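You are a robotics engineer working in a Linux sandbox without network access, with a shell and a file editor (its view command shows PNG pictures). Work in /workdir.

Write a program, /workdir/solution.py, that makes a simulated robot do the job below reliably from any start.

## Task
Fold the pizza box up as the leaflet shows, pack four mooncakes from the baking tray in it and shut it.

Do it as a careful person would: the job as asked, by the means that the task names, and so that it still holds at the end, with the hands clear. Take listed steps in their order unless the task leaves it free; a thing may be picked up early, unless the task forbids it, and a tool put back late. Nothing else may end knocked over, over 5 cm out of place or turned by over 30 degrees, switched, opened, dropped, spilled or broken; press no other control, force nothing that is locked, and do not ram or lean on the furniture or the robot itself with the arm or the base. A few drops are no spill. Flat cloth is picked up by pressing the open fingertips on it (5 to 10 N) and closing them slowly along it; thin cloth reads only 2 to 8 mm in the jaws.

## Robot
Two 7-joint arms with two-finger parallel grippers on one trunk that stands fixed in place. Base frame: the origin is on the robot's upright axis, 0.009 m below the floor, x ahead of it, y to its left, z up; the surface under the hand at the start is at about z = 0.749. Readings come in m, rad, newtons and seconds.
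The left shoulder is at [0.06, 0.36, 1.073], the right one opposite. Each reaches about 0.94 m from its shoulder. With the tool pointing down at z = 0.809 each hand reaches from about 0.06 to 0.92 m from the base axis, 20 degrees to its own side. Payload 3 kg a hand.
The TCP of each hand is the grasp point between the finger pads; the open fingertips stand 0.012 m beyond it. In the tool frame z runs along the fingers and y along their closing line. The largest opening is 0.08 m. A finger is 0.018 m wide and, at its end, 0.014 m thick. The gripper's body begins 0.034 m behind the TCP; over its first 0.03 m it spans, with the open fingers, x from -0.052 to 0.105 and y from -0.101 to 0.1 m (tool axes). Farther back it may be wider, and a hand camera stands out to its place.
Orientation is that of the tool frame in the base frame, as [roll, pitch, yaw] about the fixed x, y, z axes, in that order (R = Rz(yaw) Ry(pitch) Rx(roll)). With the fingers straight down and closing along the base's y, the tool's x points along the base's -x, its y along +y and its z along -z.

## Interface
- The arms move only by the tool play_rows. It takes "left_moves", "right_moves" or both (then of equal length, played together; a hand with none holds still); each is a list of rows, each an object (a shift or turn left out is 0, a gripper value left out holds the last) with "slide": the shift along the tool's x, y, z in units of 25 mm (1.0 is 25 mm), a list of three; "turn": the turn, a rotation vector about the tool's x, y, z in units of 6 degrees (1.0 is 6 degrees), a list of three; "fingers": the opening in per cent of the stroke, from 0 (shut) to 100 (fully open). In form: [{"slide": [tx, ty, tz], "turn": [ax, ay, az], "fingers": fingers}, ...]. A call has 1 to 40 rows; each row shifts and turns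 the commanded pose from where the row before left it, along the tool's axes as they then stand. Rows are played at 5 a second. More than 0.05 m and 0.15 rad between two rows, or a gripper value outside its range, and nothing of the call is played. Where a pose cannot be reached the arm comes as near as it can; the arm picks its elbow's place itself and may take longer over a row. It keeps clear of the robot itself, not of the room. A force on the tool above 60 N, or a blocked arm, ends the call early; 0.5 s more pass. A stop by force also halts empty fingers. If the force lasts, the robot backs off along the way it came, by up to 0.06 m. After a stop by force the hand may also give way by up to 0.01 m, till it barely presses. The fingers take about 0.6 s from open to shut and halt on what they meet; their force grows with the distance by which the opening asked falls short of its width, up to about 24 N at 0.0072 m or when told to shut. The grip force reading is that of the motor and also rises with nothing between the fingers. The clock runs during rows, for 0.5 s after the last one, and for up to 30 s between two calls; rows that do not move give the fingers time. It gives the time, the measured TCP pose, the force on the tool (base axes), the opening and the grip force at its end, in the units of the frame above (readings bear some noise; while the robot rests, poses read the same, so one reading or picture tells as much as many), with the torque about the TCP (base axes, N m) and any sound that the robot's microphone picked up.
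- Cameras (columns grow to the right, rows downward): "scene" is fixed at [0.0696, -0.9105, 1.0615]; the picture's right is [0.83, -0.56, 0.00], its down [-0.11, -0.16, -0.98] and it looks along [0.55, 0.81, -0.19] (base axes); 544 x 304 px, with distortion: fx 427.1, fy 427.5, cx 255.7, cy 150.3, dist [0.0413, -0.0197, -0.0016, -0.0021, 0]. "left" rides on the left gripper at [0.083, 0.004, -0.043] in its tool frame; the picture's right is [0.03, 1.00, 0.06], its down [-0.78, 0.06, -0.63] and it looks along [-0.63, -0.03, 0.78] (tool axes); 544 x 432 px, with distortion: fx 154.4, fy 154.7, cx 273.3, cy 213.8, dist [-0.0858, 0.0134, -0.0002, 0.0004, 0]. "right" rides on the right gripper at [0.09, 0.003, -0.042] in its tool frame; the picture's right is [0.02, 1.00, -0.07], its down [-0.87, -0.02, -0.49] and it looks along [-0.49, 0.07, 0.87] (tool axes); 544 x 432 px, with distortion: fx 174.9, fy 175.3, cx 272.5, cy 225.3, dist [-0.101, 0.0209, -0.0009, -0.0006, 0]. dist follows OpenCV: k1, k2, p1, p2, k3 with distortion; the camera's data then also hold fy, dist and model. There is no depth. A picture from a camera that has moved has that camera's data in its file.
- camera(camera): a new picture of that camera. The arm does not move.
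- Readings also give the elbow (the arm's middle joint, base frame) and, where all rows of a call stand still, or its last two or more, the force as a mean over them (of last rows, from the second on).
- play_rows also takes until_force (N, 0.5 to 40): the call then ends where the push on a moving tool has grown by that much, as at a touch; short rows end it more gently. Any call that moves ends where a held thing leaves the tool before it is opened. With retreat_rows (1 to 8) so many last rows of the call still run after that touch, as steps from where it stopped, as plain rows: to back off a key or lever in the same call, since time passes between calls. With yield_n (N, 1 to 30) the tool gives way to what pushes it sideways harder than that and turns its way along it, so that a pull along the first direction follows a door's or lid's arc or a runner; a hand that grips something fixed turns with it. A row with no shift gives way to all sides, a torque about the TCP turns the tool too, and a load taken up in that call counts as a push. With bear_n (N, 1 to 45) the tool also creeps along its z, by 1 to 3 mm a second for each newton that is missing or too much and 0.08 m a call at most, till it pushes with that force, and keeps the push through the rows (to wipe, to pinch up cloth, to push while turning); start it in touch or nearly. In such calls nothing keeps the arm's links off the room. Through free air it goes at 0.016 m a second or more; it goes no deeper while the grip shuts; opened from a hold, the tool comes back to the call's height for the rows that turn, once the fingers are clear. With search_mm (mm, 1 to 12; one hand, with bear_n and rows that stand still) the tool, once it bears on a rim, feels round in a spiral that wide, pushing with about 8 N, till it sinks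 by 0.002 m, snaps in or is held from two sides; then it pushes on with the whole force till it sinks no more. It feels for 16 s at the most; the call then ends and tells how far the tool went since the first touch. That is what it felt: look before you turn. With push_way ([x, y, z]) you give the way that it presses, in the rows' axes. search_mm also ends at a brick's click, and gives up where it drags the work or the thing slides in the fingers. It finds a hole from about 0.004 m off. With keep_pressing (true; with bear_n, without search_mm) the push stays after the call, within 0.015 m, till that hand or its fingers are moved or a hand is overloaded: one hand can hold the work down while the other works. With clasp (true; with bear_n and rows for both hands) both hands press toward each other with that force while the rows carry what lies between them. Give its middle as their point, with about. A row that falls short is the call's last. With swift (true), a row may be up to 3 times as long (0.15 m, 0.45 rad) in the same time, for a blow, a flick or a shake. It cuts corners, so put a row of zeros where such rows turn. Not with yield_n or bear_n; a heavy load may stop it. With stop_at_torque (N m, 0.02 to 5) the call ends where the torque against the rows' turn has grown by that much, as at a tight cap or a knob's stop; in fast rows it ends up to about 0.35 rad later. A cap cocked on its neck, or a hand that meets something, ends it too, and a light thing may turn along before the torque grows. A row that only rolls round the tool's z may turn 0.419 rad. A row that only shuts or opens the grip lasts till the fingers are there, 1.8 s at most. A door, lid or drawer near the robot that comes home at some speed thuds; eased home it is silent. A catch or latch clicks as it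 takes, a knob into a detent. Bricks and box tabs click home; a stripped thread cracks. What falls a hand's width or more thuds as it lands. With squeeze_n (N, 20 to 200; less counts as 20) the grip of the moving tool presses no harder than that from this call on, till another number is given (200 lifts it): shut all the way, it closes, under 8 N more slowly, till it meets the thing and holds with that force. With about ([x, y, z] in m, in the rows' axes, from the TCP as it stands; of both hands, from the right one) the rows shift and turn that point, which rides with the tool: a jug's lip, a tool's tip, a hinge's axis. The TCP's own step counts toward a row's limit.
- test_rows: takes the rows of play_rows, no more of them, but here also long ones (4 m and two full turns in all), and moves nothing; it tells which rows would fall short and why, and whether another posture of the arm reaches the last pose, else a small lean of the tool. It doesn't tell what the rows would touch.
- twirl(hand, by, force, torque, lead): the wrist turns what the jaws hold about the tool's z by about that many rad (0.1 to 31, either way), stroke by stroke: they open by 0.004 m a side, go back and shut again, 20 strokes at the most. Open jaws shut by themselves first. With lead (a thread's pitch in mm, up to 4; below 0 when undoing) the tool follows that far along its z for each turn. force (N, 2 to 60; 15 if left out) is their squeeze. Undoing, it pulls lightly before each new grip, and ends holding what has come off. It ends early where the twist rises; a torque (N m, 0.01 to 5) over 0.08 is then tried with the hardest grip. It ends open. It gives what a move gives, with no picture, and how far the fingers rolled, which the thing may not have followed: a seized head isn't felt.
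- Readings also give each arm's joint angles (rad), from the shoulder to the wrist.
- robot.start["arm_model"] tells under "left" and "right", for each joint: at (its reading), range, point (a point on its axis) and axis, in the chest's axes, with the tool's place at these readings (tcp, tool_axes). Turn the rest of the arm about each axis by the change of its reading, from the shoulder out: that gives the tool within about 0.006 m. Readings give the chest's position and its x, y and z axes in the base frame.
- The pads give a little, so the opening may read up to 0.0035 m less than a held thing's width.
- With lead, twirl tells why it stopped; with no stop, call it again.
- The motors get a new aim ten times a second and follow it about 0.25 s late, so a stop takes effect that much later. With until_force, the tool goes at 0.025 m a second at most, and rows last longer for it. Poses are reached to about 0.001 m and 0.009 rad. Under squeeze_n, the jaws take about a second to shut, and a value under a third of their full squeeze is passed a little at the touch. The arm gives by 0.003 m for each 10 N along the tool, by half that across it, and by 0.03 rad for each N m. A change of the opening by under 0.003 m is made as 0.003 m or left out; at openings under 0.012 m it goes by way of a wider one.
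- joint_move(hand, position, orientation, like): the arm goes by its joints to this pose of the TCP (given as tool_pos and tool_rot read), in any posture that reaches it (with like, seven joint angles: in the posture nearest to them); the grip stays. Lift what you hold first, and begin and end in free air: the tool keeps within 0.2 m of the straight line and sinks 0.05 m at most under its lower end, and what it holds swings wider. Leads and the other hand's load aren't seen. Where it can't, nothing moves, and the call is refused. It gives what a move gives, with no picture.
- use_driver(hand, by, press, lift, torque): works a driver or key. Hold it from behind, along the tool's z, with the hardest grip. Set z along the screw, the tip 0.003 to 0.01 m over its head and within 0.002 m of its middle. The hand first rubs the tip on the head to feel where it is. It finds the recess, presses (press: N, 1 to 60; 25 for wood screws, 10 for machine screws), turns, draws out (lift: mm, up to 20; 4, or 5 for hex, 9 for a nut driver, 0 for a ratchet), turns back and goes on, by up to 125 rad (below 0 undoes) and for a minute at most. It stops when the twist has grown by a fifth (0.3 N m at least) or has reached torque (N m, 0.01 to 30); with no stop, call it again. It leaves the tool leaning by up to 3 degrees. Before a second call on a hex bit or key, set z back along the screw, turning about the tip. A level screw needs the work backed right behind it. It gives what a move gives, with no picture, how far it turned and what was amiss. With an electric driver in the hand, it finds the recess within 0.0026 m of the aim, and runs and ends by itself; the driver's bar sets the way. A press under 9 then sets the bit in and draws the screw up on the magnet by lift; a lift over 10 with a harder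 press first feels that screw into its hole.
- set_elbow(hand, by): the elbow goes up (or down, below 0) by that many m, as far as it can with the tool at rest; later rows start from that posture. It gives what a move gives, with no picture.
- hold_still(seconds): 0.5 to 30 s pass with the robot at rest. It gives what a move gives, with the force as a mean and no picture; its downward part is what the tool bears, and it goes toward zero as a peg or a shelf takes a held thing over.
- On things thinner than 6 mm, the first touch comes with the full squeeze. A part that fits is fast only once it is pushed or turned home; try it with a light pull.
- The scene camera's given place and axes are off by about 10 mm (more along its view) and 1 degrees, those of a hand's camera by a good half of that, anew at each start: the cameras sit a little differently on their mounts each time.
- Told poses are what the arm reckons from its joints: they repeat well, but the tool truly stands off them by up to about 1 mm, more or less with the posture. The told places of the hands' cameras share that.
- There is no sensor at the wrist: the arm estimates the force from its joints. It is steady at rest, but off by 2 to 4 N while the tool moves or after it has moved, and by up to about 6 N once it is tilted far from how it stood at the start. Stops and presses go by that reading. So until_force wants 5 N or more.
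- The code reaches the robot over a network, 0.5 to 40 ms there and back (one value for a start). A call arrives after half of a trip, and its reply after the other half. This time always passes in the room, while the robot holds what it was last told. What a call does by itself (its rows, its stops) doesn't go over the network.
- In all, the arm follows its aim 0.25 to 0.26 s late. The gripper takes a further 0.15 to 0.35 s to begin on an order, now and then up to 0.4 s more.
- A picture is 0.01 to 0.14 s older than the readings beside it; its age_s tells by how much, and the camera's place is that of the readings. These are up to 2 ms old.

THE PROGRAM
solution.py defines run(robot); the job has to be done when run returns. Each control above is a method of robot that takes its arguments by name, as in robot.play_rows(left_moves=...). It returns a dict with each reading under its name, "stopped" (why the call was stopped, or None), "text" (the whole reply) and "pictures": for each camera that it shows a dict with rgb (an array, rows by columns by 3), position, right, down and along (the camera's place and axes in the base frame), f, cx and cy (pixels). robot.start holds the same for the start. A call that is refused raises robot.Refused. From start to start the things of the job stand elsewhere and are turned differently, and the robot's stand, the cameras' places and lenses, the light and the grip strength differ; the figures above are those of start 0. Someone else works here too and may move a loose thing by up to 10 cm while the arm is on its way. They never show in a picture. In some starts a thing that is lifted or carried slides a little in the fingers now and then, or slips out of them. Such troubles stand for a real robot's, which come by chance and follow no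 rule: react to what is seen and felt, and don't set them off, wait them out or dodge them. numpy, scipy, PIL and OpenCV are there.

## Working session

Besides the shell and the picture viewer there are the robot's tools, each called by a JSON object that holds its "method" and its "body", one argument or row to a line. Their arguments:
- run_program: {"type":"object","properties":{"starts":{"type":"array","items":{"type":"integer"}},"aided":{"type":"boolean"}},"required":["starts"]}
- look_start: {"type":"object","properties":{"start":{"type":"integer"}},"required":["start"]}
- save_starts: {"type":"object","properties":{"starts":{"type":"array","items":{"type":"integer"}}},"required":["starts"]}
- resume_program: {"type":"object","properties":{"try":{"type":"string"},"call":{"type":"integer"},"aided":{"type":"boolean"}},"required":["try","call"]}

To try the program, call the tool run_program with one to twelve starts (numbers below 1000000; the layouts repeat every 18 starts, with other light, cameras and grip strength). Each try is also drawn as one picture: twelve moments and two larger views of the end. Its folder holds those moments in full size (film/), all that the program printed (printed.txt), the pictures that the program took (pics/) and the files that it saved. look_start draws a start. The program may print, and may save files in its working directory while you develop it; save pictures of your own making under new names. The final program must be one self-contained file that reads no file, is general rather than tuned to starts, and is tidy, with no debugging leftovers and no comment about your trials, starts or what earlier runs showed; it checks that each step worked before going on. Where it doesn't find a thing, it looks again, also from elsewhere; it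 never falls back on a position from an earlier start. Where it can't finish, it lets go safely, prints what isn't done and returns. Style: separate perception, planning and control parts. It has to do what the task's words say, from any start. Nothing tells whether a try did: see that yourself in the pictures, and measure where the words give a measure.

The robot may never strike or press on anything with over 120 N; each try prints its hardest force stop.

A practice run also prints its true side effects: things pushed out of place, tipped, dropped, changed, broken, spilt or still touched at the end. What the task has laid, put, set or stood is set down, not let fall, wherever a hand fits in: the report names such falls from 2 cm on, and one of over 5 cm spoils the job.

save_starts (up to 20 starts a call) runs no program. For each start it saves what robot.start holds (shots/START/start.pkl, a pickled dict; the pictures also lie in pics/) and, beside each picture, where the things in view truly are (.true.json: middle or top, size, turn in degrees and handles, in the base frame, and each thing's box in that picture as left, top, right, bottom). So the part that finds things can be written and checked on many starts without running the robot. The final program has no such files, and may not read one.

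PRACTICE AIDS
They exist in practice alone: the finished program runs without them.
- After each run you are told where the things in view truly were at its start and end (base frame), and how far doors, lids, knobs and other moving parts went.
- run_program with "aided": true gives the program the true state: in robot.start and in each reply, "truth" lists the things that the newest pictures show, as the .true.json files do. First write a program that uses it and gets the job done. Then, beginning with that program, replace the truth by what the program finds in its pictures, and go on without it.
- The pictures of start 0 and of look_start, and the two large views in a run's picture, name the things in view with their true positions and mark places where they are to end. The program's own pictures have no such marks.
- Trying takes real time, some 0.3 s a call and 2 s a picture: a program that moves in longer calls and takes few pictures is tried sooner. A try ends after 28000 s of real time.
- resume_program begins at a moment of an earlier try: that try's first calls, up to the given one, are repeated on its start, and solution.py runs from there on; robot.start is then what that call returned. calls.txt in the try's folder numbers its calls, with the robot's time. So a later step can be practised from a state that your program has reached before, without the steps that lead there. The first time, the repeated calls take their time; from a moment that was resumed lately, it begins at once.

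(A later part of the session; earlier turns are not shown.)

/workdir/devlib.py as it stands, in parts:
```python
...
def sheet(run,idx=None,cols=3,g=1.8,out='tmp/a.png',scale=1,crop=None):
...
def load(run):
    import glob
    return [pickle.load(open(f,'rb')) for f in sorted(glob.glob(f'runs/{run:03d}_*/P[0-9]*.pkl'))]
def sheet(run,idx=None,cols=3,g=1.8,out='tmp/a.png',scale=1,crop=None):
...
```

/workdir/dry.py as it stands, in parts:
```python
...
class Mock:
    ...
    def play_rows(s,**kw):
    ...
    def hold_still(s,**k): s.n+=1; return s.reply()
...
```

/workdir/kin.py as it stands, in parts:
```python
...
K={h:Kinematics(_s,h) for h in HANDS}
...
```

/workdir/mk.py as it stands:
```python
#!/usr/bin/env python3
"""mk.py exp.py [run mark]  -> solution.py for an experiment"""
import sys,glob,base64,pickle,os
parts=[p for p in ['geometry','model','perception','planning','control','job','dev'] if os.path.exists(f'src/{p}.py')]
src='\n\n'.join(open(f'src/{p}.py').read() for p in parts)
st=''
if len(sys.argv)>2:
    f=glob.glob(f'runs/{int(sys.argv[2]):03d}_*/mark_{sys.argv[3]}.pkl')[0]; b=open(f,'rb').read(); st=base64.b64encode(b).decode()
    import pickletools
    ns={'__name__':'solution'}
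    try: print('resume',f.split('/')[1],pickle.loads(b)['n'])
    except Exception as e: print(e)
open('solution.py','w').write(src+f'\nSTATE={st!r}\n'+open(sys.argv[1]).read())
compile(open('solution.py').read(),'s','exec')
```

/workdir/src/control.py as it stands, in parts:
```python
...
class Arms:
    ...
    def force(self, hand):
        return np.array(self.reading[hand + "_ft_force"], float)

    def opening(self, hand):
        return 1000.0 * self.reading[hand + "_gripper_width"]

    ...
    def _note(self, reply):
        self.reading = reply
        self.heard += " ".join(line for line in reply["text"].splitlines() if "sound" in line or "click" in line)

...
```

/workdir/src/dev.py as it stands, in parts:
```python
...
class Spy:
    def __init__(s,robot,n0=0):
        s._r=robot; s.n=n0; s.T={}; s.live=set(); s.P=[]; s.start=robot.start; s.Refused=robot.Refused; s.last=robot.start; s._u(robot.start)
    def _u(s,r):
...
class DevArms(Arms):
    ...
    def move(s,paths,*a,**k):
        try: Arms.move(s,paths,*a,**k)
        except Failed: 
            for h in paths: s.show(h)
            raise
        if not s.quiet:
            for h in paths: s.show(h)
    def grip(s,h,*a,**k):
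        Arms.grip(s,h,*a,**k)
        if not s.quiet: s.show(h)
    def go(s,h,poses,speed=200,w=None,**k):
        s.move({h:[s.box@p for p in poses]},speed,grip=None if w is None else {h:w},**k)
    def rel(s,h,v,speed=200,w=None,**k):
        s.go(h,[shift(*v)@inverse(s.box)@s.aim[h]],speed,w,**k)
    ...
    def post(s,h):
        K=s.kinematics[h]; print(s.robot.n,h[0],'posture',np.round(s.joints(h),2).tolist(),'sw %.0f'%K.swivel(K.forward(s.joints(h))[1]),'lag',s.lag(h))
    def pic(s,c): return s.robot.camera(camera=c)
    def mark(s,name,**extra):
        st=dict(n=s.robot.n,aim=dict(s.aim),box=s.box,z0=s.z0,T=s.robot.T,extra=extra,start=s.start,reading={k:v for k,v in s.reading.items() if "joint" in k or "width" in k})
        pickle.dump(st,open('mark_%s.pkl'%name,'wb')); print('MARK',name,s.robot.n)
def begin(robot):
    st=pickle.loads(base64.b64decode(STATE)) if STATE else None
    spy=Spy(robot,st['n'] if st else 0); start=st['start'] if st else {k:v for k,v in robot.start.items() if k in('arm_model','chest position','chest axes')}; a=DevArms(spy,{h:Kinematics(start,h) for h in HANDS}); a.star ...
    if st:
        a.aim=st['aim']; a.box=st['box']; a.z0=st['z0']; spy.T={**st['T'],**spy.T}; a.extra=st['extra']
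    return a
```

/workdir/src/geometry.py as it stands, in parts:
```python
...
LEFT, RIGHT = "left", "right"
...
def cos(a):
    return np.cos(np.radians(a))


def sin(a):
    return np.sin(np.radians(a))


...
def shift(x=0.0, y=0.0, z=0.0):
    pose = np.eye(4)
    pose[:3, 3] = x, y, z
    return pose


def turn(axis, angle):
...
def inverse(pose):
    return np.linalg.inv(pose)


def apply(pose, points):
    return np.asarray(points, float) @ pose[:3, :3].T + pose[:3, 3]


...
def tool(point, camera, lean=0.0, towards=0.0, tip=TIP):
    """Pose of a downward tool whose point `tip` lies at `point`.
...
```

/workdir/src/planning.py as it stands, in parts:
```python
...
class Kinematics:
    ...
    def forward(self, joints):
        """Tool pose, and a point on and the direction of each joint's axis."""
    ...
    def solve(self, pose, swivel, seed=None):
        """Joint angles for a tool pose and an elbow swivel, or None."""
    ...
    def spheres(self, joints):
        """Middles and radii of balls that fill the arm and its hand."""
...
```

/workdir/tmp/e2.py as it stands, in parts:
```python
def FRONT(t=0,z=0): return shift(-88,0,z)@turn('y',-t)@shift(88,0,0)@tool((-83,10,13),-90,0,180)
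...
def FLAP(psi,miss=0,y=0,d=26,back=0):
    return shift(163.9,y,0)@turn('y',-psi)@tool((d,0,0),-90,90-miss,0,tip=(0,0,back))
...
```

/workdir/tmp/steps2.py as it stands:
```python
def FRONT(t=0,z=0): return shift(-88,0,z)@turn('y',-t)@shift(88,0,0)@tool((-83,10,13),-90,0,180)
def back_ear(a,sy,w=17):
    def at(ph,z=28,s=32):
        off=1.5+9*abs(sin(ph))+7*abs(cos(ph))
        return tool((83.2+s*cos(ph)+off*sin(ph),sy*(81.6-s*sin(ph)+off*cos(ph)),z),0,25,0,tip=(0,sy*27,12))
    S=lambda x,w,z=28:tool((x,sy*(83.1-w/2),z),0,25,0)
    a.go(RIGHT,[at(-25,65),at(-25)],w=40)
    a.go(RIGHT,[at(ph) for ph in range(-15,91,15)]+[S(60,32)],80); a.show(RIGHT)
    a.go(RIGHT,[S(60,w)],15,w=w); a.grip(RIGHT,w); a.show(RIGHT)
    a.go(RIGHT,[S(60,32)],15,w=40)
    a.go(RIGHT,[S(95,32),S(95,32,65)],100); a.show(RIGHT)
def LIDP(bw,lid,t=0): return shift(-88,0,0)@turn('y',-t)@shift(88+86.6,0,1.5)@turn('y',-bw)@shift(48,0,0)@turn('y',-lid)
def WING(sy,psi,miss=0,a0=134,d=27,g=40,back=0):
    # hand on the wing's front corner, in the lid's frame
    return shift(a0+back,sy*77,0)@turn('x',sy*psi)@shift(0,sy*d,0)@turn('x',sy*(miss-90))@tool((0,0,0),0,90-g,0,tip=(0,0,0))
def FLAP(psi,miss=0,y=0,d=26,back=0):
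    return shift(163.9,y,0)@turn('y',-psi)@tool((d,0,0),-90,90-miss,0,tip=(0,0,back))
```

View /workdir/tmp/a.png

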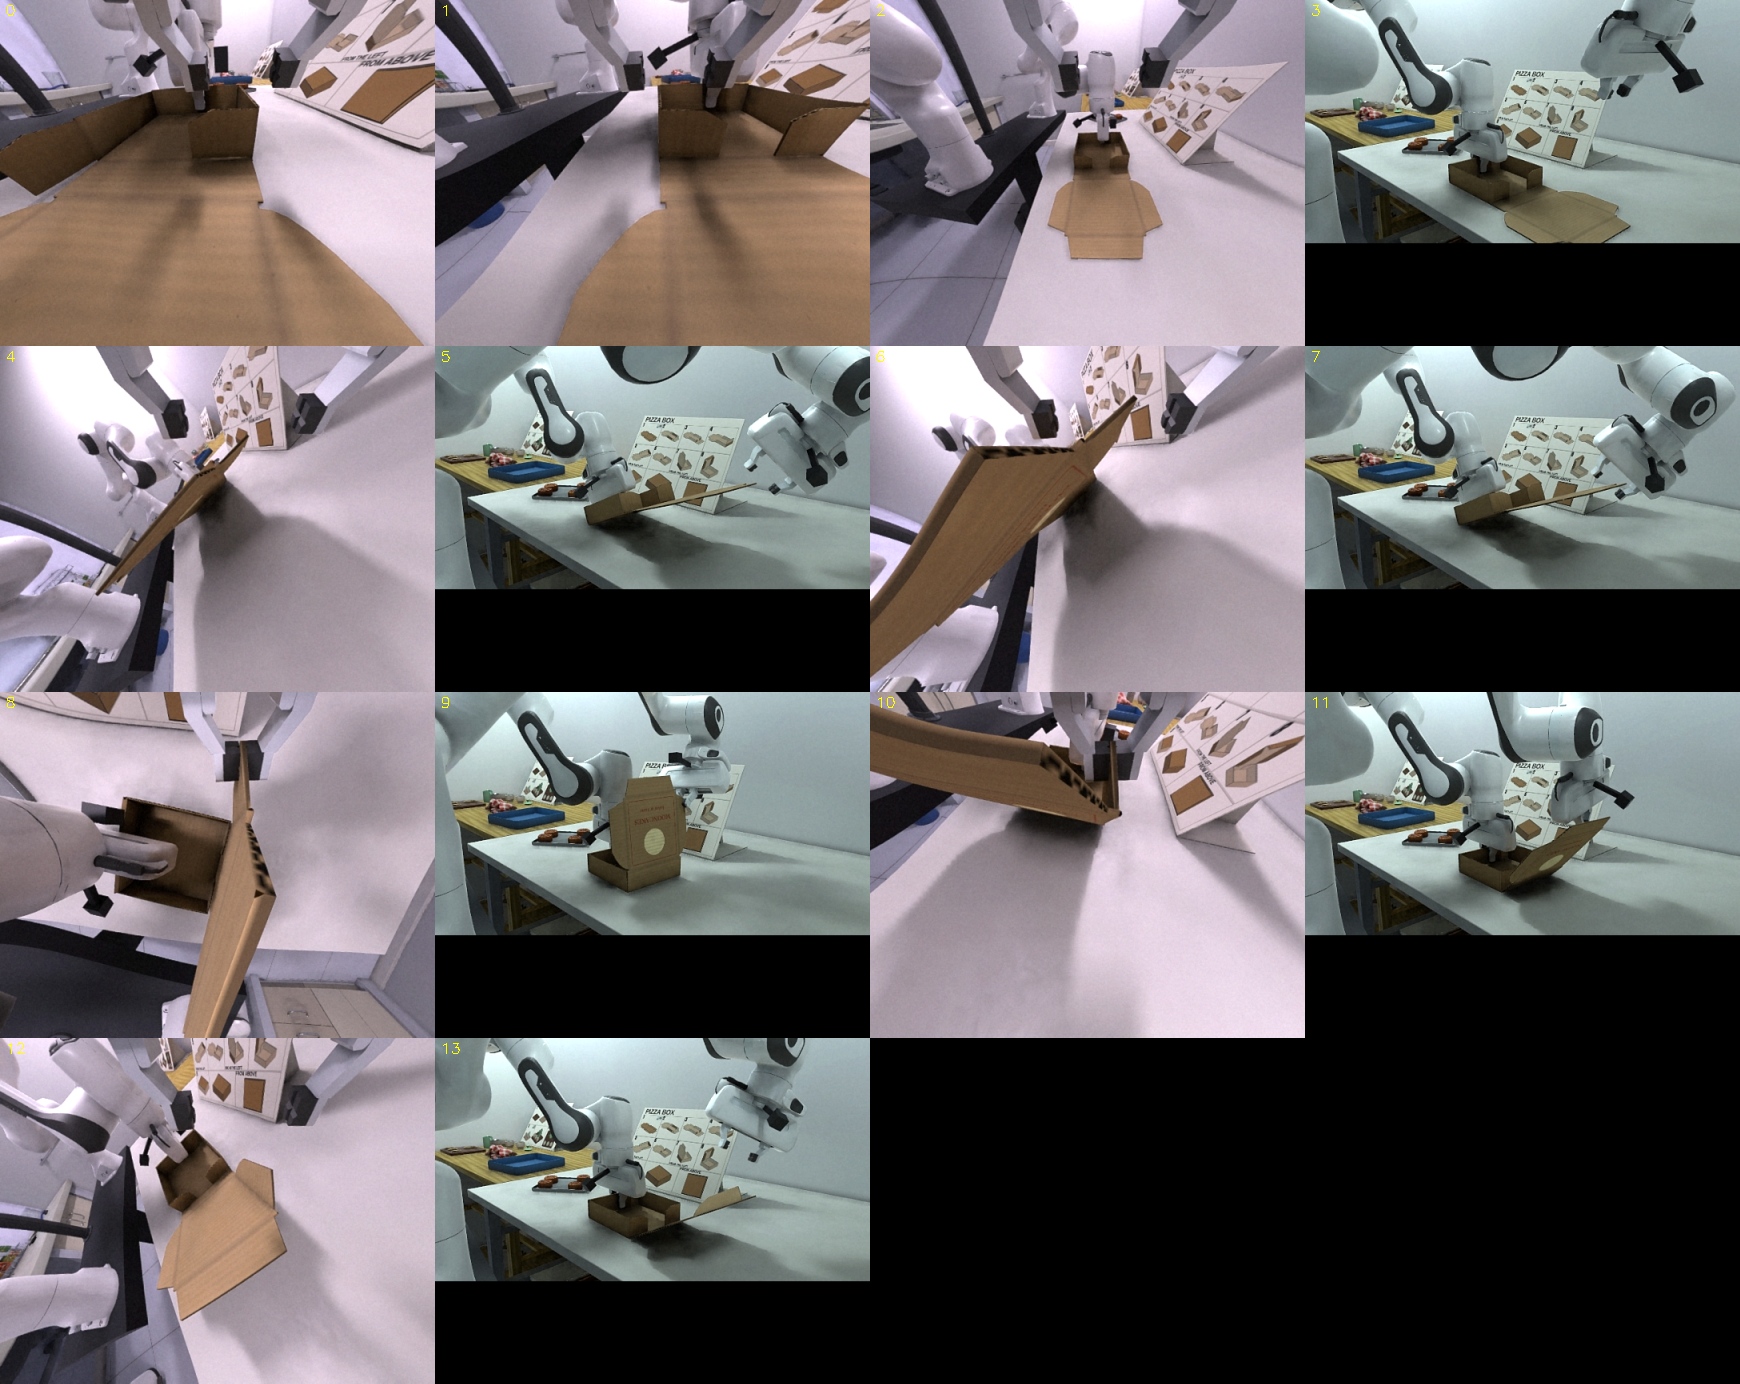

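```bash
cd /workdir && cat kin.py && python3 - <<'E'
from kin import *
import pickle
st=pickle.load(open('runs/034_start0/mark_lw.pkl','rb'))
exec(open('tmp/steps2.py').read())
k=K[RIGHT]
for back in (70,67,60,0):
    p=st['box']@LIDP(45,3)@WING(-1,0,45,back=back)
    q=k.solve(p,49); c,r=k.spheres(q); sh=k.points[0]
    d=np.linalg.norm(c-sh,axis=1)-r
    print(back,q.round(2),d[6:].round(), (k.forward(q)[1][4]-sh).round())
print(k.points[0],k.axes[0],k.limits)
q=k.solve(st['box']@shift(0,-30,0)@tool((120,-105,65),0,25,0,tip=(0,-27,12)),46); c,r=k.spheres(q);print((np.linalg.norm(c-sh,axis=1)-r)[6:].round())
E
```

```text
import pickle
exec(open('/workdir/src/geometry.py').read())
import os
if os.path.exists('/workdir/src/model.py'): exec(open('/workdir/src/model.py').read())
exec(open('/workdir/src/planning.py').read())
np.set_printoptions(precision=2,suppress=True,linewidth=200)
_s=pickle.load(open('/workdir/shots/0/start.pkl','rb'))
K={h:Kinematics(_s,h) for h in HANDS}
def gap(ql,qr):
    a,ra=K[LEFT].spheres(ql); b,rb=K[RIGHT].spheres(qr)
    d=np.linalg.norm(a[:,None]-b,axis=2)-ra[:,None]-rb
    return round(d.min()),tuple(int(i) for i in np.unravel_index(d.argmin(),d.shape))
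def pair(pl,sl,pr,sr):
    ql=K[LEFT].solve(pl,sl); qr=K[RIGHT].solve(pr,sr)
    if ql is None or qr is None: return None
    return gap(ql,qr)[0],round(K[LEFT].margin(ql)),round(K[RIGHT].margin(qr))
def follow(k,q,pose,W=None):
    for _ in range(6):
        now,points,axes=k.forward(q)
        miss=np.r_[(pose[:3,3]-now[:3,3])/1000,now[:3,:3]@np.radians(rotation_between(now,pose))]
        if np.abs(miss).max()<1e-5: break
        J=np.r_[np.cross(axes,now[:3,3]-points).T/1000,axes.T]
        q=q+J.T@np.linalg.solve(J@J.T+1e-6*np.eye(6),miss)
    return q
70 [-2.42  0.86  1.67  2.85 -1.12  0.42 -2.01] [256. 227. 180. 159. 152. 148. 150. 161. 194. 225. 277. 281. 288. 302. 377. 332. 318. 409. 439. 388. 370. 372. 353. 359. 339. 349. 329. 343. 323.] [ 208. -179.    2.]
67 [-2.41  0.86  1.66  2.85 -1.14  0.41 -1.99] [256. 227. 180. 158. 150. 147. 149. 160. 194. 224. 276. 279. 287. 301. 376. 331. 318. 408. 438. 388. 370. 372. 353. 358. 339. 349. 329. 343. 323.] [ 209. -178.   -1.]
60 [-2.39  0.86  1.63  2.85 -1.18  0.4  -1.96] [256. 227. 178. 156. 148. 144. 146. 157. 192. 224. 272. 276. 284. 299. 373. 331. 317. 407. 437. 387. 369. 371. 351. 358. 338. 348. 327. 342. 321.] [ 209. -176.   -6.]
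0 [-2.17  0.85  1.41  2.83 -1.6   0.34 -1.59] [258. 230. 178. 153. 144. 141. 142. 157. 196. 230. 243. 253. 267. 288. 359. 334. 317. 401. 430. 387. 365. 371. 347. 357. 333. 348. 323. 342. 317.] [ 221. -165.  -50.]
[  59.86 -360.01 1073.2 ] [0. 0. 1.] [[-2.86  2.86]
 [-1.73  1.73]
 [-2.86  2.86]
 [ 0.1   3.04]
 [-2.86  2.86]
 [-0.58  3.12]
 [-3.65  2.08]]
[252. 221. 178. 160. 153. 149. 150. 158. 186. 212. 281. 280. 282. 292. 338. 331. 321. 368. 385. 408. 394. 374. 359. 341. 325. 309. 291. 279. 260.]
```

```bash
cd /workdir && cat >> tmp/steps2.py <<'E'
def truelid(a):
    T=a.robot.T; p=apply(inverse(a.box),np.array(T['lid']['centre'])*1000); lid=T['lid']['now']
    bw=np.degrees(np.arctan2(p[2]-1.5,p[0]-86.6)-np.arctan2(82*sin(lid),48+82*cos(lid))); print('lid',round(bw),lid,'lid' in a.robot.live); return bw,lid
def swing(a,to):
    b=a.box; a.move({LEFT:[b@FRONT(2,3),to@FRONT(2,3),to@FRONT(0,-2)]},80); a.box=to
E
cat tmp/steps2.py > tmp/e2.py; cat >> tmp/e2.py <<'E'
def run(robot):
    a=begin(robot); bw,lid=truelid(a); L=LIDP(bw,lid)
    a.rel(RIGHT,(0,0,40)); home=a.box
    swing(a,a.box@shift(-83,0,0)@turn('z',20)@shift(83,0,0))
    a.go(RIGHT,[L@WING(1,90,back=110),L@WING(-1,90,back=110),L@WING(-1,0,45,back=70)],w=70)
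    a.go(RIGHT,[L@WING(-1,0,45)],60); a.pic('scene')
    a.grip(RIGHT,0)
    a.go(RIGHT,[L@WING(-1,p,5) for p in (45,60,75,90,100)],60); a.pic('scene')
    a.go(RIGHT,[L@WING(-1,p) for p in (90,70,50)],60)
    a.grip(RIGHT,60)
    a.go(RIGHT,[L@WING(-1,50,back=70)],100); a.pic('right'); a.mark('rw')
    a.rel(RIGHT,(40,0,40))
    swing(a,home)
    a.go(RIGHT,[L@FLAP(0,25,back=90),L@FLAP(0,25,back=45)],w=60); a.pic('right'); a.post(RIGHT)
    a.go(RIGHT,[L@FLAP(0,25)],60)
    a.grip(RIGHT,0)
    a.go(RIGHT,[LIDP(bw-12*s,0)@FLAP(20+85*s,5) for s in (0,.25,.5,.75,1)],60); a.pic('scene')
    a.go(RIGHT,[LIDP(bw-12*s,0)@FLAP(52+53*s,5*s) for s in (.5,0)],60)
    a.grip(RIGHT,50)
    a.go(RIGHT,[L@FLAP(52,0,back=70)],100); a.pic('right'); a.pic('scene'); truelid(a)
    a.grip(LEFT,40); a.rel(LEFT,(0,0,80)); a.mark('folded')
    print(a.robot.cakes, a.robot.T.get('baking tray'))
E
sed -i "s/^K={h:Kinematics(_s,h) for h in HANDS}/K={h:Kinematics(_s,h) for h in HANDS}\nfor _k in K.values(): _k.limits[3,1]=2.95/" kin.py; sed -i "s/s._r=robot; s.n=n0;/s._r=robot; s.cakes=[]; s.n=n0;/" src/dev.py
./mk.py tmp/e2.py 34 lw && python3 dry.py v
```

```text
resume 034_start0 163
dry ok 190164 r gap (230, (16, 33)) margin (59, 'r2') low 208 trunk 470 err 0 sw [-1, 33]
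165 l gap (237, (16, 33)) margin (51, 'l7') low 57 trunk 167 err 0 sw [-4, 33]
166 r gap (248, (16, 33)) margin (27, 'r2') low 88 trunk 480 err 0 sw [-4, 67]
167 r gap (222, (26, 25)) margin (28, 'r2') low 54 trunk 613 err 0 sw [-4, 65]
169 r gap (222, (26, 25)) margin (28, 'r2') low 54 trunk 614 err 0 sw [-4, 65]
170 r gap (197, (26, 21)) margin (31, 'r2') low 66 trunk 528 err 0 sw [-4, 41]
172 r gap (200, (26, 21)) margin (33, 'r2') low 79 trunk 533 err 0 sw [-4, 62]
173 r gap (213, (26, 25)) margin (33, 'r2') low 79 trunk 601 err 0 sw [-4, 62]
174 r gap (230, (26, 25)) margin (32, 'r2') low 87 trunk 600 err 0 sw [-4, 63]
176 r gap (306, (26, 25)) margin (32, 'r2') low 133 trunk 597 err 0 sw [-4, 64]
177 l gap (330, (26, 25)) margin (52, 'l7') low 57 trunk 168 err 0 sw [-1, 64]
178 r gap (274, (26, 33)) margin (35, 'r2') low 122 trunk 490 err 0 sw [-1, 30]
180 r gap (236, (26, 33)) margin (45, 'r4') low 85 trunk 501 err 0 sw [-1, 31]
181 r gap (236, (26, 33)) margin (45, 'r4') low 85 trunk 510 err 0 sw [-1, 31]
182 r gap (110, (26, 34)) margin (31, 'r4') low 53 trunk 383 err 0 sw [-1, 9]
184 r gap (116, (26, 34)) margin (31, 'r4') low 75 trunk 381 err 0 sw [-1, 12]
185 r gap (178, (26, 33)) margin (33, 'r4') low 149 trunk 396 err 0 sw [-1, 12]
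186 r gap (188, (26, 33)) margin (33, 'r4') low 166 trunk 342 err 0 sw [-1, 5]
189 l gap (221, (26, 33)) margin (53, 'l2') low 57 trunk 179 err 0 sw [-1, 5]
190 l gap (185, (26, 33)) margin (56, 'l2') low 84 trunk 173 err 0 sw [-1, 5]
```

{"method": "resume_program", "body": {
  "try": "034_start0",
  "call": 163,
  "aided": true
}}

```text
start 0: the program ran to its end; ended at 251 s after 27 calls; force stops 0; side effects: none; picture: runs/035_start0/film.png
truly, at the start (base frame, m): pizza box middle [0.562, -0.139, 0.75], turned -159.0 degrees; mooncake middle [0.57, 0.201, 0.764], turned 138.0 degrees; pizza box inside top [0.562, -0.141, 0.752], turned -159.0 degrees; mooncake middle [0.432, 0.214, 0.764], turned 69.0 degrees; mooncake middle [0.504, 0.127, 0.764], turned -104.0 degrees; mooncake middle [0.471, 0.26, 0.764], turned -56.0 degrees; pizza box left back ear middle [0.699, -0.205, 0.75], turned to 0.0 degrees (shut 90.0, open 0.0); pizza box back wall middle [0.601, -0.243, 0.75], turned to -0.0 degrees (shut 90.0, open 0.0); pizza box left side middle [0.661, -0.102, 0.75], turned to 0.0 degrees (shut 90.0, open 0.0); box leaflet middle [0.809, -0.042, 0.882], turned -80.0 degrees; pizza box left lid wing middle [0.729, -0.311, 0.75], turned to 0.0 degrees (shut 90.0, open 0.0); pizza box lid middle [0.638, -0.342, 0.75], turned to 0.0 degrees (shut 90.0, open 0.0); pizza box right back ear middle [0.502, -0.279, 0.75], turned to 0.0 degrees (shut 90.0, open 0.0); pizza box right side middle [0.463, -0.176, 0.75], turned to 0.0 degrees (shut 90.0, open 0.0); pizza box left front ear middle [0.621, 0.003, 0.75], turned to -0.0 degrees (shut 90.0, open 0.0); pizza box front wall middle [0.523, -0.035, 0.75], turned to -0.0 degrees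 (shut 90.0, open 0.0)
truly, at the end (base frame, m): pizza box middle [0.515, -0.212, 0.75], turned -175.0 degrees; mooncake middle [0.57, 0.201, 0.764], turned 138.0 degrees; pizza box inside top [0.515, -0.214, 0.752], turned -175.0 degrees; mooncake middle [0.432, 0.214, 0.764], turned 69.0 degrees; mooncake middle [0.504, 0.127, 0.764], turned -104.0 degrees; mooncake middle [0.471, 0.26, 0.764], turned -56.0 degrees; pizza box wall top middle [0.507, -0.129, 0.799], turned to 80.7 degrees (shut 90.0, open 0.0); pizza box inner wall middle [0.508, -0.133, 0.776], turned to 98.3 degrees (shut 90.0, open 0.0); pizza box lid flap middle [0.54, -0.485, 0.872], turned to 52.4 degrees (shut 90.0, open 0.0); pizza box front wall middle [0.507, -0.126, 0.775], turned to 89.5 degrees (shut 90.0, open 0.0); pizza box right front ear middle [0.456, -0.134, 0.774], turned to 89.6 degrees (shut 90.0, open 0.0); pizza box left side middle [0.597, -0.205, 0.775], turned to 88.7 degrees (shut 90.0, open 0.0); pizza box right side middle [0.434, -0.22, 0.775], turned to 91.6 degrees (shut 90.0, open 0.0); pizza box lid middle [0.533, -0.412, 0.813], turned to -0.3 degrees (shut 90.0, open 0.0); pizza box right lid wing middle [0.444, -0.415, 0.827], turned to 50.2 degrees (shut 90.0, open 0.0); pizza box left lid wing middle [0.621, -0.399, 0.828], turned to 50.8 degrees (shut 90.0, open 0.0)
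truly, parts that move: pizza box left back ear turns from 90 (shut) to 0 (open) degrees: 0 at the start, 0 to 158.3 on the way, 85.3 at the end; pizza box back wall turns from 90 (shut) to 0 (open) degrees: -0 at the start, -2.2 to -0 on the way, -2.2 at the end; pizza box left side turns from 90 (shut) to 0 (open) degrees: 0 at the start, 0 to 89.6 on the way, 88.7 at the end; pizza box left lid wing turns from 90 (shut) to 0 (open) degrees: 0 at the start, 0 to 103.4 on the way, 50.8 at the end; pizza box lid turns from 90 (shut) to 0 (open) degrees: 0 at the start, -2.9 to 10.6 on the way, -0.3 at the end; pizza box right back ear turns from 90 (shut) to 0 (open) degrees: 0 at the start, -13.6 to 162.8 on the way, 89.8 at the end; pizza box right side turns from 90 (shut) to 0 (open) degrees: 0 at the start, 0 to 91.6 on the way, 91.6 at the end; pizza box left front ear turns from 90 (shut) to 0 (open) degrees: -0 at the start, -0 to 89.8 on the way, 89.6 at the end
2 LFE90 RFE90 FW90 WT81 IW99 LBE~85 RBE~90 BW~-3 LID-3 LW~51 RW50
174 r 292,-90,133 e 0.1,-0.2,1.3 F -1,-2,-1 w60 #1,1,1 y1 t0 LS89 RS92 LFE90 RFE90 FW90 WT81 IW99 LBE~85 RBE~90 BW~-3 LID-3 LW~51 RW50
MARK rw 175
176 r 332,-89,173 e -0.2,0.2,1.2 F -0,-0,-1 w60 #1,1,1 y1 t0 LS89 RS92 LFE~90 RFE90 FW90 WT81 IW99 LBE85 RBE90 BW~-3 LID~-3 LW~51 RW50
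177 l -78,10,14 e 1.1,0.9,2.6 F -1,2,3 w10 #-4,-28,1 y-20 t0 LS89 RS92 LFE~90 RFE90 FW90 WT81 IW99 LBE85 RBE90 BW~-3 LID~-3 LW51 RW~50
178 r 314,-1,145 e 0.1,-0.6,1.8 F -2,-1,0 w60 #1,1,1 y0 t0 LS89 RS92 LFE~90 RFE90 FW90 WT81 IW99 LBE~85 RBE~90 BW~-3 LID-3 LW51 RW50
179 r posture [-1.51, 0.62, 1.06, 2.11, 0.0, 1.04, -0.53] sw 31 lag [-0.6 -0.1  1.8]
180 r 288,-1,109 e 0.5,-0.6,1.5 F -0,-2,-1 w60 #1,1,1 y1 t0 LS89 RS92 LFE~90 RFE90 FW90 WT81 IW99 LBE~85 RBE~90 BW~-3 LID-3 LW51 RW50
181 r 287,-1,108 e -0.2,-0.7,0.7 F -2,-2,-2 w3 #2,-0,1 y1 t0 LS89 RS92 LFE~90 RFE90 FW90 WT81 IW99 LBE~85 RBE~90 BW~-3 LW51 RW50 FL26
182 r 282,-0,78 e -0.5,-0.2,1.5 F -4,-2,0 w3 #2,1,2 y1 t1 LS89 RS92 LFE~90 RFE90 FW90 WT81 IW99 LBE~85 RBE~90 BW~-3 LW51 RW50 FL109
184 r 274,-0,121 e 0.4,-0.3,1.8 F 1,-2,-0 w3 #0,-0,1 y0 t0 LS89 RS92 LFE~90 RFE90 FW90 WT81 IW99 LBE~85 RBE~90 BW~-3 LW51 RW50 FL52
185 r 274,-0,120 e 0.4,-0.0,1.1 F 1,-0,-1 w50 #0,-0,1 y0 t0 LS89 RS92 LFE~90 RFE90 FW90 WT81 IW99 LBE~85 RBE~90 BW~-3 LW51 RW50 FL52
186 r 286,-1,189 e 0.4,-0.6,1.8 F -1,-2,-1 w50 #0,-0,1 y0 t0 LS89 RS92 LFE~90 RFE90 FW90 WT81 IW99 LBE85 RBE~90 BW~-3 LW~51 RW50 FL52
lid 29 -0.3 True
189 l -83,11,12 e -0.2,0.9,1.2 F 0,1,1 w40 #0,-0,1 y0 t0 LS89 RS92 LFE~90 RFE90 FW90 WT81 IW98 LBE85 RBE~90 BW~-3 LW~51 RW50 FL52
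190 l -83,10,92 e -0.2,0.3,0.7 F 0,-0,-0 w40 #0,-0,1 y0 t0 LS89 RS92 LFE~90 RFE90 FW90 WT81 IW98 LBE~85 RBE~90 BW~-3 LW51 RW50 FL52
MARK folded 190
[{'name': 'mooncake', 'centre': [0.57, 0.201, 0.764], 'size': [0.047, 0.047, 0.023], 'yaw': 138.0, 'tilt': 0, 'foot_top_z': [0.753, 0.776]}, {'name': 'mooncake', 'centre': [0.432, 0.214, 0.764], 'size': [0.047, 0.047, 0.023], 'yaw': 69.0, 'tilt': 0, 'foot_top_z': [0.753, 0.776]}, {'name': 'mooncake', 'centre': [0.504, 0.127, 0.764], 'size': [0.047, 0.047, 0.023], 'yaw': -104.0, 'tilt': 0, 'foot_top_z': [0.753, 0.776]}, {'name': 'mooncake', 'centre': [0.471, 0.26, 0.764], 'size': [0.047, 0.047, 0.023], 'yaw': -56.0, 'tilt': 0, 'foot_top_z': [0.753, 0.776]}] {'name': 'baking tray', 'centre': [0.503, 0.195, 0.755], 'size': [0.161, 0.192, 0.012], 'yaw': 46.0, 'tilt': 0, 'foot_top_z': [0.749, 0.761]}
```

```bash
cd /workdir && head -14 runs/035_start0/printed.txt | sed 's/LS.*IW[~0-9]*//'; python3 -c "
from devlib import *
sheet(35,cols=4,scale=0.8)
"
```

```text
lid 29 -0.4 True
164 r 240,89,231 e 0.3,0.0,0.6 F -1,-2,-1 w60 #1,-1,1 y0 t0  LBE85 RBE~90 BW~-3 LW51
165 l -86,10,14 e 0.2,0.6,2.7 F -2,-1,4 w10 #-3,28,1 y20 t0  LBE85 RBE90 BW~-3 LW~51
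166 r 302,-99,116 e 0.1,-0.2,1.3 F 1,1,-0 w70 #1,-1,1 y0 t0  LBE~85 RBE~90 BW~-3 LW~51
167 r 240,-99,82 e -0.5,-0.6,1.0 F -1,-1,-1 w70 #1,-1,1 y0 t0  LBE~85 RBE~90 BW~-3 LW~51
169 r 240,-99,82 e -0.5,-0.4,1.7 F -1,-0,0 w4 #1,-1,1 y0 t0  LBE85 RBE~90 BW~-3 LW~51 RW41
170 r 229,-75,103 e 0.4,-0.6,0.5 F -0,-2,-2 w3 #1,-2,1 y0 t0  LBE~85 RBE~90 BW~-3 LID-3 LW51 RW104
172 r 232,-89,101 e 0.9,0.2,2.3 F 2,1,-0 w3 #1,1,1 y1 t0  LBE~85 RBE~90 BW~-3 LID-3 LW~51 RW50
173 r 231,-90,100 e 0.3,-0.2,1.7 F -2,-0,-2 w60 #1,1,1 y1 t0  LBE~85 RBE~90 BW~-3 LID-3 LW~51 RW50
174 r 292,-90,133 e 0.1,-0.2,1.3 F -1,-2,-1 w60 #1,1,1 y1 t0  LBE~85 RBE~90 BW~-3 LID-3 LW~51 RW50
MARK rw 175
176 r 332,-89,173 e -0.2,0.2,1.2 F -0,-0,-1 w60 #1,1,1 y1 t0  LBE85 RBE90 BW~-3 LID~-3 LW~51 RW50
177 l -78,10,14 e 1.1,0.9,2.6 F -1,2,3 w10 #-4,-28,1 y-20 t0  LBE85 RBE90 BW~-3 LID~-3 LW51 RW~50
178 r 314,-1,145 e 0.1,-0.6,1.8 F -2,-1,0 w60 #1,1,1 y0 t0  LBE~85 RBE~90 BW~-3 LID-3 LW51 RW50
```

View /workdir/tmp/a.png

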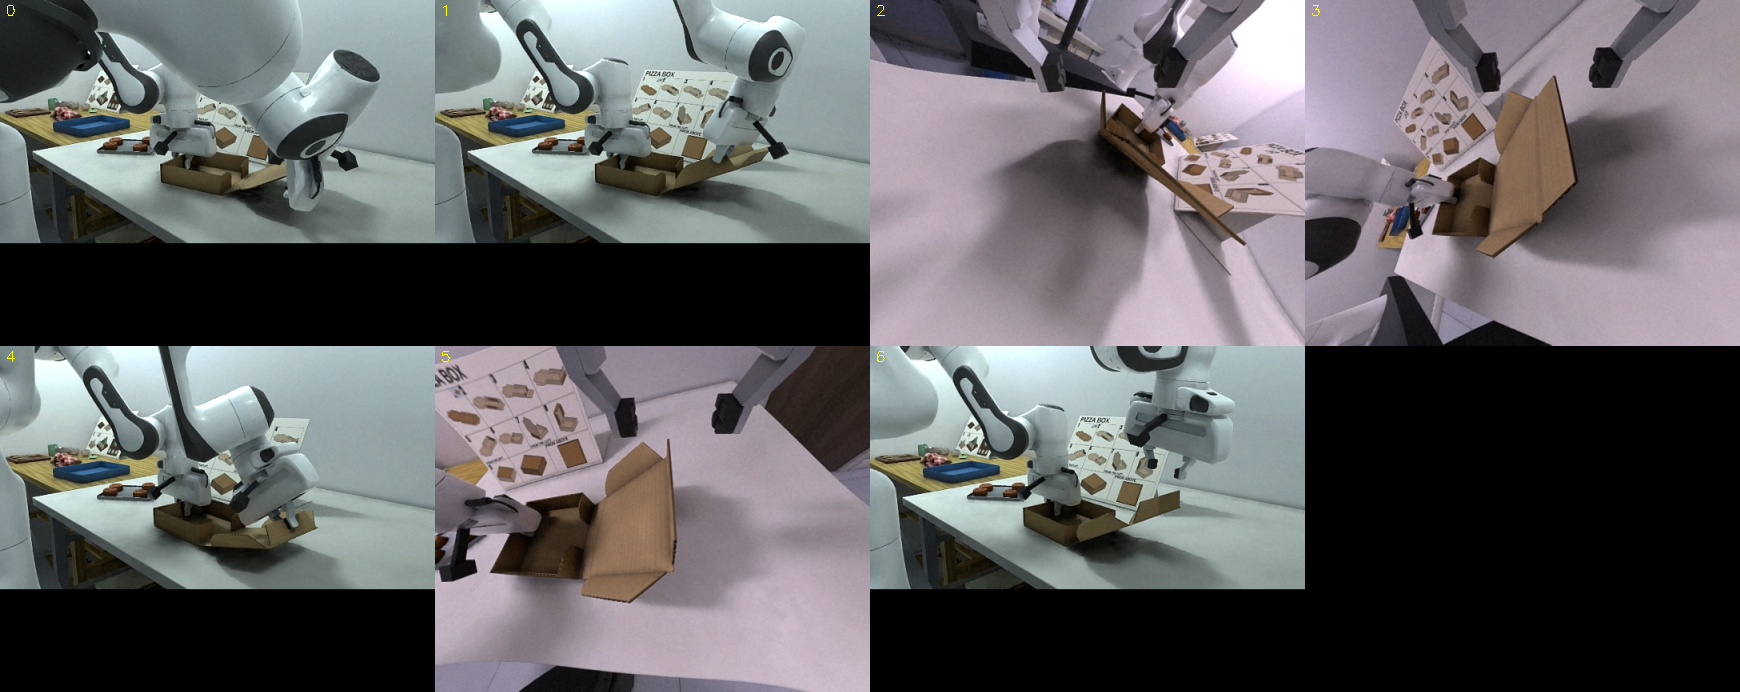

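```bash
cd /workdir && cat tmp/steps2.py > tmp/e2.py; cat >> tmp/e2.py <<'E'
def run(robot):
    a=begin(robot); a.quiet=True
    def rd(t): print(t,'w %.2f f %.2f'%(a.opening(LEFT),a.reading['left_finger_force']),np.round(a.force(LEFT),2),a.reading['stopped'],a.heard)
    a.go(RIGHT,[tool((300,-50,260),-90)])
    c=(570,201)
    P=lambda z:tool((*c,749.1+z),150)
    a.move({LEFT:[shift(z=40)@a.aim[LEFT],P(120)]},grip={LEFT:60}); a.pic('left'); rd('air')
    for w in (50,46,43,60): a.grip(LEFT,w); rd(w)
    a.move({LEFT:[P(50)]}); a.pic('left')
    a.move({LEFT:[P(13)]},60); a.pic('left'); a.mark('around')
    for w in (50,49,48,47.5,47,46.5,46,45.5,45,44,43):
        a.grip(LEFT,w); rd(w)
        if w<=47:
            a.move({LEFT:[P(20)]},40); a.move({LEFT:[P(20)]*8},40); rd(' up'); print('   ',[k for k in a.robot.cakes if abs(k['centre'][0]-.57)<.01][0]); a.move({LEFT:[P(13)]},40)
        a.grip(LEFT,54)
    a.pic('left')
E
./mk.py tmp/e2.py 35 folded
```

```text
resume 035_start0 190
```

{"method": "resume_program", "body": {
  "try": "035_start0",
  "call": 190,
  "aided": true
}}

```text
start 0: the program ran to its end; ended at 319 s after 55 calls; force stops 0; side effects: mooncake broken; picture: runs/036_start0/film.png
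truly, at the start (base frame, m): pizza box middle [0.562, -0.139, 0.75], turned -159.0 degrees; mooncake middle [0.57, 0.201, 0.764], turned 138.0 degrees; pizza box inside top [0.562, -0.141, 0.752], turned -159.0 degrees; mooncake middle [0.432, 0.214, 0.764], turned 69.0 degrees; mooncake middle [0.504, 0.127, 0.764], turned -104.0 degrees; mooncake middle [0.471, 0.26, 0.764], turned -56.0 degrees; pizza box left back ear middle [0.699, -0.205, 0.75], turned to 0.0 degrees (shut 90.0, open 0.0); pizza box back wall middle [0.601, -0.243, 0.75], turned to -0.0 degrees (shut 90.0, open 0.0); pizza box left side middle [0.661, -0.102, 0.75], turned to 0.0 degrees (shut 90.0, open 0.0); box leaflet middle [0.809, -0.042, 0.882], turned -80.0 degrees; pizza box left lid wing middle [0.729, -0.311, 0.75], turned to 0.0 degrees (shut 90.0, open 0.0); pizza box lid middle [0.638, -0.342, 0.75], turned to 0.0 degrees (shut 90.0, open 0.0); pizza box right back ear middle [0.502, -0.279, 0.75], turned to 0.0 degrees (shut 90.0, open 0.0); pizza box right side middle [0.463, -0.176, 0.75], turned to 0.0 degrees (shut 90.0, open 0.0); pizza box left front ear middle [0.621, 0.003, 0.75], turned to -0.0 degrees (shut 90.0, open 0.0); pizza box front wall middle [0.523, -0.035, 0.75], turned to -0.0 degrees (shut 90.0, open 0.0)
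truly, at the end (base frame, m): pizza box middle [0.515, -0.212, 0.75], turned -175.0 degrees; mooncake middle [0.569, 0.202, 0.764], turned 138.0 degrees; pizza box inside top [0.515, -0.214, 0.752], turned -175.0 degrees; mooncake middle [0.432, 0.214, 0.764], turned 69.0 degrees; mooncake middle [0.504, 0.127, 0.764], turned -104.0 degrees; mooncake middle [0.471, 0.26, 0.764], turned -56.0 degrees; baking tray middle [0.503, 0.195, 0.755], turned 46.0 degrees; pizza box lid flap middle [0.54, -0.485, 0.872], turned to 52.4 degrees (shut 90.0, open 0.0); pizza box right lid wing middle [0.444, -0.415, 0.827], turned to 50.2 degrees (shut 90.0, open 0.0); pizza box lid middle [0.533, -0.412, 0.813], turned to -0.3 degrees (shut 90.0, open 0.0); pizza box left lid wing middle [0.621, -0.399, 0.828], turned to 50.8 degrees (shut 90.0, open 0.0); pizza box back wall middle [0.525, -0.32, 0.762], turned to 29.3 degrees (shut 90.0, open 0.0); pizza box right back ear middle [0.469, -0.3, 0.774], turned to 89.8 degrees (shut 90.0, open 0.0); pizza box front wall middle [0.507, -0.126, 0.775], turned to 89.5 degrees (shut 90.0, open 0.0); pizza box wall top middle [0.507, -0.129, 0.799], turned to 80.7 degrees (shut 90.0, open 0.0); pizza box inner wall middle [0.508, -0.133, 0.776], turned to 98.3 degrees (shut 90.0, open 0.0)
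truly, parts that move: pizza box left back ear turns from 90 (shut) to 0 (open) degrees: 0 at the start, 0 to 85.3 on the way, 85.3 at the end; pizza box back wall turns from 90 (shut) to 0 (open) degrees: -0 at the start, -0 to 29.3 on the way, 29.3 at the end; pizza box left side turns from 90 (shut) to 0 (open) degrees: 0 at the start, 0 to 88.8 on the way, 88.7 at the end; pizza box left lid wing turns from 90 (shut) to 0 (open) degrees: 0 at the start, 0 to 50.8 on the way, 50.8 at the end; pizza box lid turns from 90 (shut) to 0 (open) degrees: 0 at the start, -2.9 to 1.2 on the way, -0.3 at the end; pizza box right back ear turns from 90 (shut) to 0 (open) degrees: 0 at the start, 0 to 89.9 on the way, 89.8 at the end; pizza box right side turns from 90 (shut) to 0 (open) degrees: 0 at the start, 0 to 91.6 on the way, 91.6 at the end; pizza box left front ear turns from 90 (shut) to 0 (open) degrees: -0 at the start, -0 to -0 on the way, -0 at the end
air w 60.50 f 0.10 [-0.2  0.4 -0.6] None 
50 w 50.50 f 0.00 [ 0.2  1.2 -0.4] None 
46 w 46.40 f 0.10 [ 0.   1.2 -0.5] None 
43 w 43.50 f 0.00 [ 0.   1.2 -0.5] None 
60 w 60.50 f 0.10 [ 0.   1.2 -0.5] None 
MARK around 201
50 w 50.50 f 0.10 [-0.2  1.3 -0.1] None 
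49 w 49.40 f 0.10 [-0.2  1.4  0. ] None 
48 w 48.30 f 0.00 [-0.1  1.3  0. ] None 
47.5 w 47.50 f 0.10 [-0.2  1.3 -0.1] None 
47 w 47.50 f 0.00 [-0.1  1.3 -0.1] None 
 up w 47.50 f 0.10 [-0.4  0.7 -1. ] None 
    {'name': 'mooncake', 'centre': [0.57, 0.201, 0.764], 'size': [0.047, 0.047, 0.023], 'yaw': 138.0, 'tilt': 0, 'foot_top_z': [0.753, 0.776]}
46.5 w 46.70 f 0.30 [ 0.4 -0.4  0.9] None 
 up w 46.70 f 0.80 [ 0.8  0.1 -1.2] None 
    {'name': 'mooncake', 'centre': [0.57, 0.202, 0.764], 'size': [0.047, 0.047, 0.023], 'yaw': 138.0, 'tilt': 0, 'foot_top_z': [0.753, 0.776]}
46 w 45.90 f 0.30 [ 0.3 -0.4  1. ] None 
 up w 45.90 f 0.90 [ 0.   0.5 -0.6] None 
    {'name': 'mooncake', 'centre': [0.569, 0.202, 0.771], 'size': [0.047, 0.047, 0.023], 'yaw': 139.0, 'tilt': 0, 'foot_top_z': [0.759, 0.782]}
45.5 w 45.90 f 0.00 [0.6 1.  0.6] None 
 up w 45.90 f 0.10 [-0.3  0.  -0.6] None 
    {'name': 'mooncake', 'centre': [0.569, 0.202, 0.764], 'size': [0.047, 0.047, 0.023], 'yaw': 138.0, 'tilt': 0, 'foot_top_z': [0.753, 0.776]}
45 w 44.80 f 0.00 [-0.8  0.4  0.9] None 
 up w 44.80 f 0.10 [-0.8  1.  -0.9] None 
    {'name': 'mooncake', 'centre': [0.569, 0.202, 0.764], 'size': [0.047, 0.047, 0.023], 'yaw': 138.0, 'tilt': 0, 'foot_top_z': [0.753, 0.776]}
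44 w 43.70 f 0.00 [-0.1  0.6  1. ] None 
 up w 43.70 f 0.10 [-0.6  0.9 -0.7] None 
    {'name': 'mooncake', 'centre': [0.569, 0.202, 0.764], 'size': [0.047, 0.047, 0.023], 'yaw': 138.0, 'tilt': 0, 'foot_top_z': [0.753, 0.776]}
43 w 42.90 f 0.20 [0.  0.1 0.5] None 
 up w 42.90 f 0.00 [-0.2  0.2 -1.3] None 
    {'name': 'mooncake', 'centre': [0.569, 0.202, 0.764], 'size': [0.047, 0.047, 0.023], 'yaw': 138.0, 'tilt': 0, 'foot_top_z': [0.753, 0.776]}
```

```bash
cd /workdir && head -12 runs/036_start0/printed.txt; python3 -c "
from devlib import *
sheet(36,cols=4,scale=0.8,g=1.3)
"
```

```text
air w 60.50 f 0.10 [-0.2  0.4 -0.6] None 
50 w 50.50 f 0.00 [ 0.2  1.2 -0.4] None 
46 w 46.40 f 0.10 [ 0.   1.2 -0.5] None 
43 w 43.50 f 0.00 [ 0.   1.2 -0.5] None 
60 w 60.50 f 0.10 [ 0.   1.2 -0.5] None 
MARK around 201
50 w 50.50 f 0.10 [-0.2  1.3 -0.1] None 
49 w 49.40 f 0.10 [-0.2  1.4  0. ] None 
48 w 48.30 f 0.00 [-0.1  1.3  0. ] None 
47.5 w 47.50 f 0.10 [-0.2  1.3 -0.1] None 
47 w 47.50 f 0.00 [-0.1  1.3 -0.1] None 
 up w 47.50 f 0.10 [-0.4  0.7 -1. ] None 
```

View /workdir/tmp/a.png

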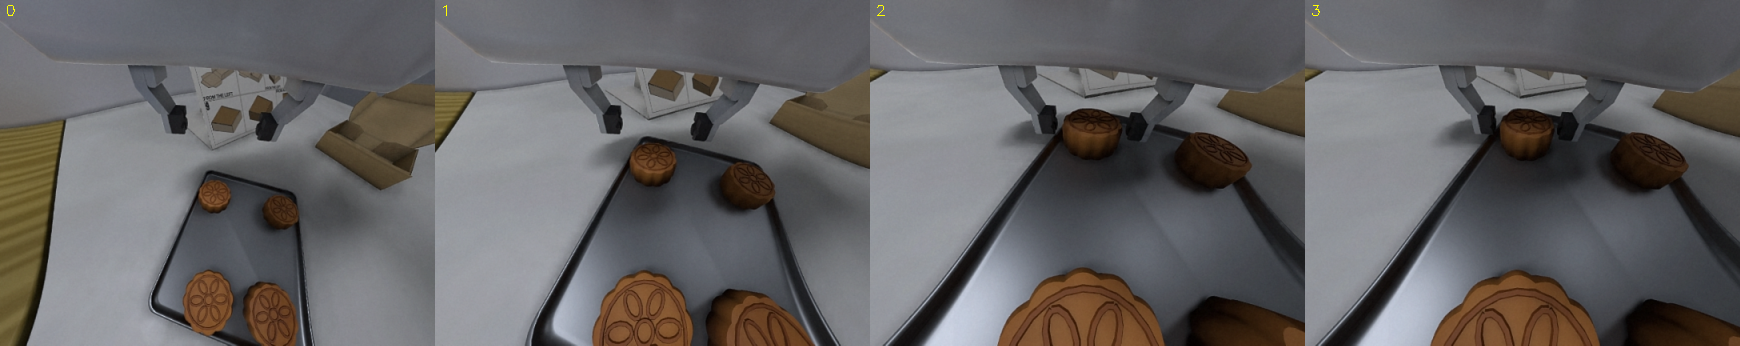

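```bash
cd /workdir && cat tmp/steps2.py > tmp/e2.py; cat >> tmp/e2.py <<'E'
def run(robot):
    a=begin(robot); a.quiet=True
    def rd(t): print(t,'t %.1f w %.2f f %.2f'%(a.reading['time'],a.opening(LEFT),a.reading['left_finger_force']),np.round(a.force(LEFT),2),a.reading['stopped'] or '',a.heard,[(k['foot_top_z'][0],k['size']) for k in a.robot.cakes if abs(k['centre'][0]-c[0]/1000)<.01])
    c=(570,201)
    P=lambda z:tool((*c,749.1+z),150)
    a._note(a.robot.play_rows(left_moves=[{'fingers':45/.8}])); rd('grip'); print(a.reading['text'])
    for i in range(3): a._note(a.robot.hold_still(seconds=0.5)); rd('hold')
    a.move({LEFT:[P(20)]},40); rd('up')
    a.move({LEFT:[P(60)]},100); rd('up')
    a._note(a.robot.hold_still(seconds=10)); a.move({LEFT:[P(60)]},100); rd('up'); a.pic('left')
    a.move({LEFT:[P(13)]},60); rd('down')
    a.grip(LEFT,56); a.pic('left')
E
./mk.py tmp/e2.py 36 around
```

```text
resume 036_start0 201
```

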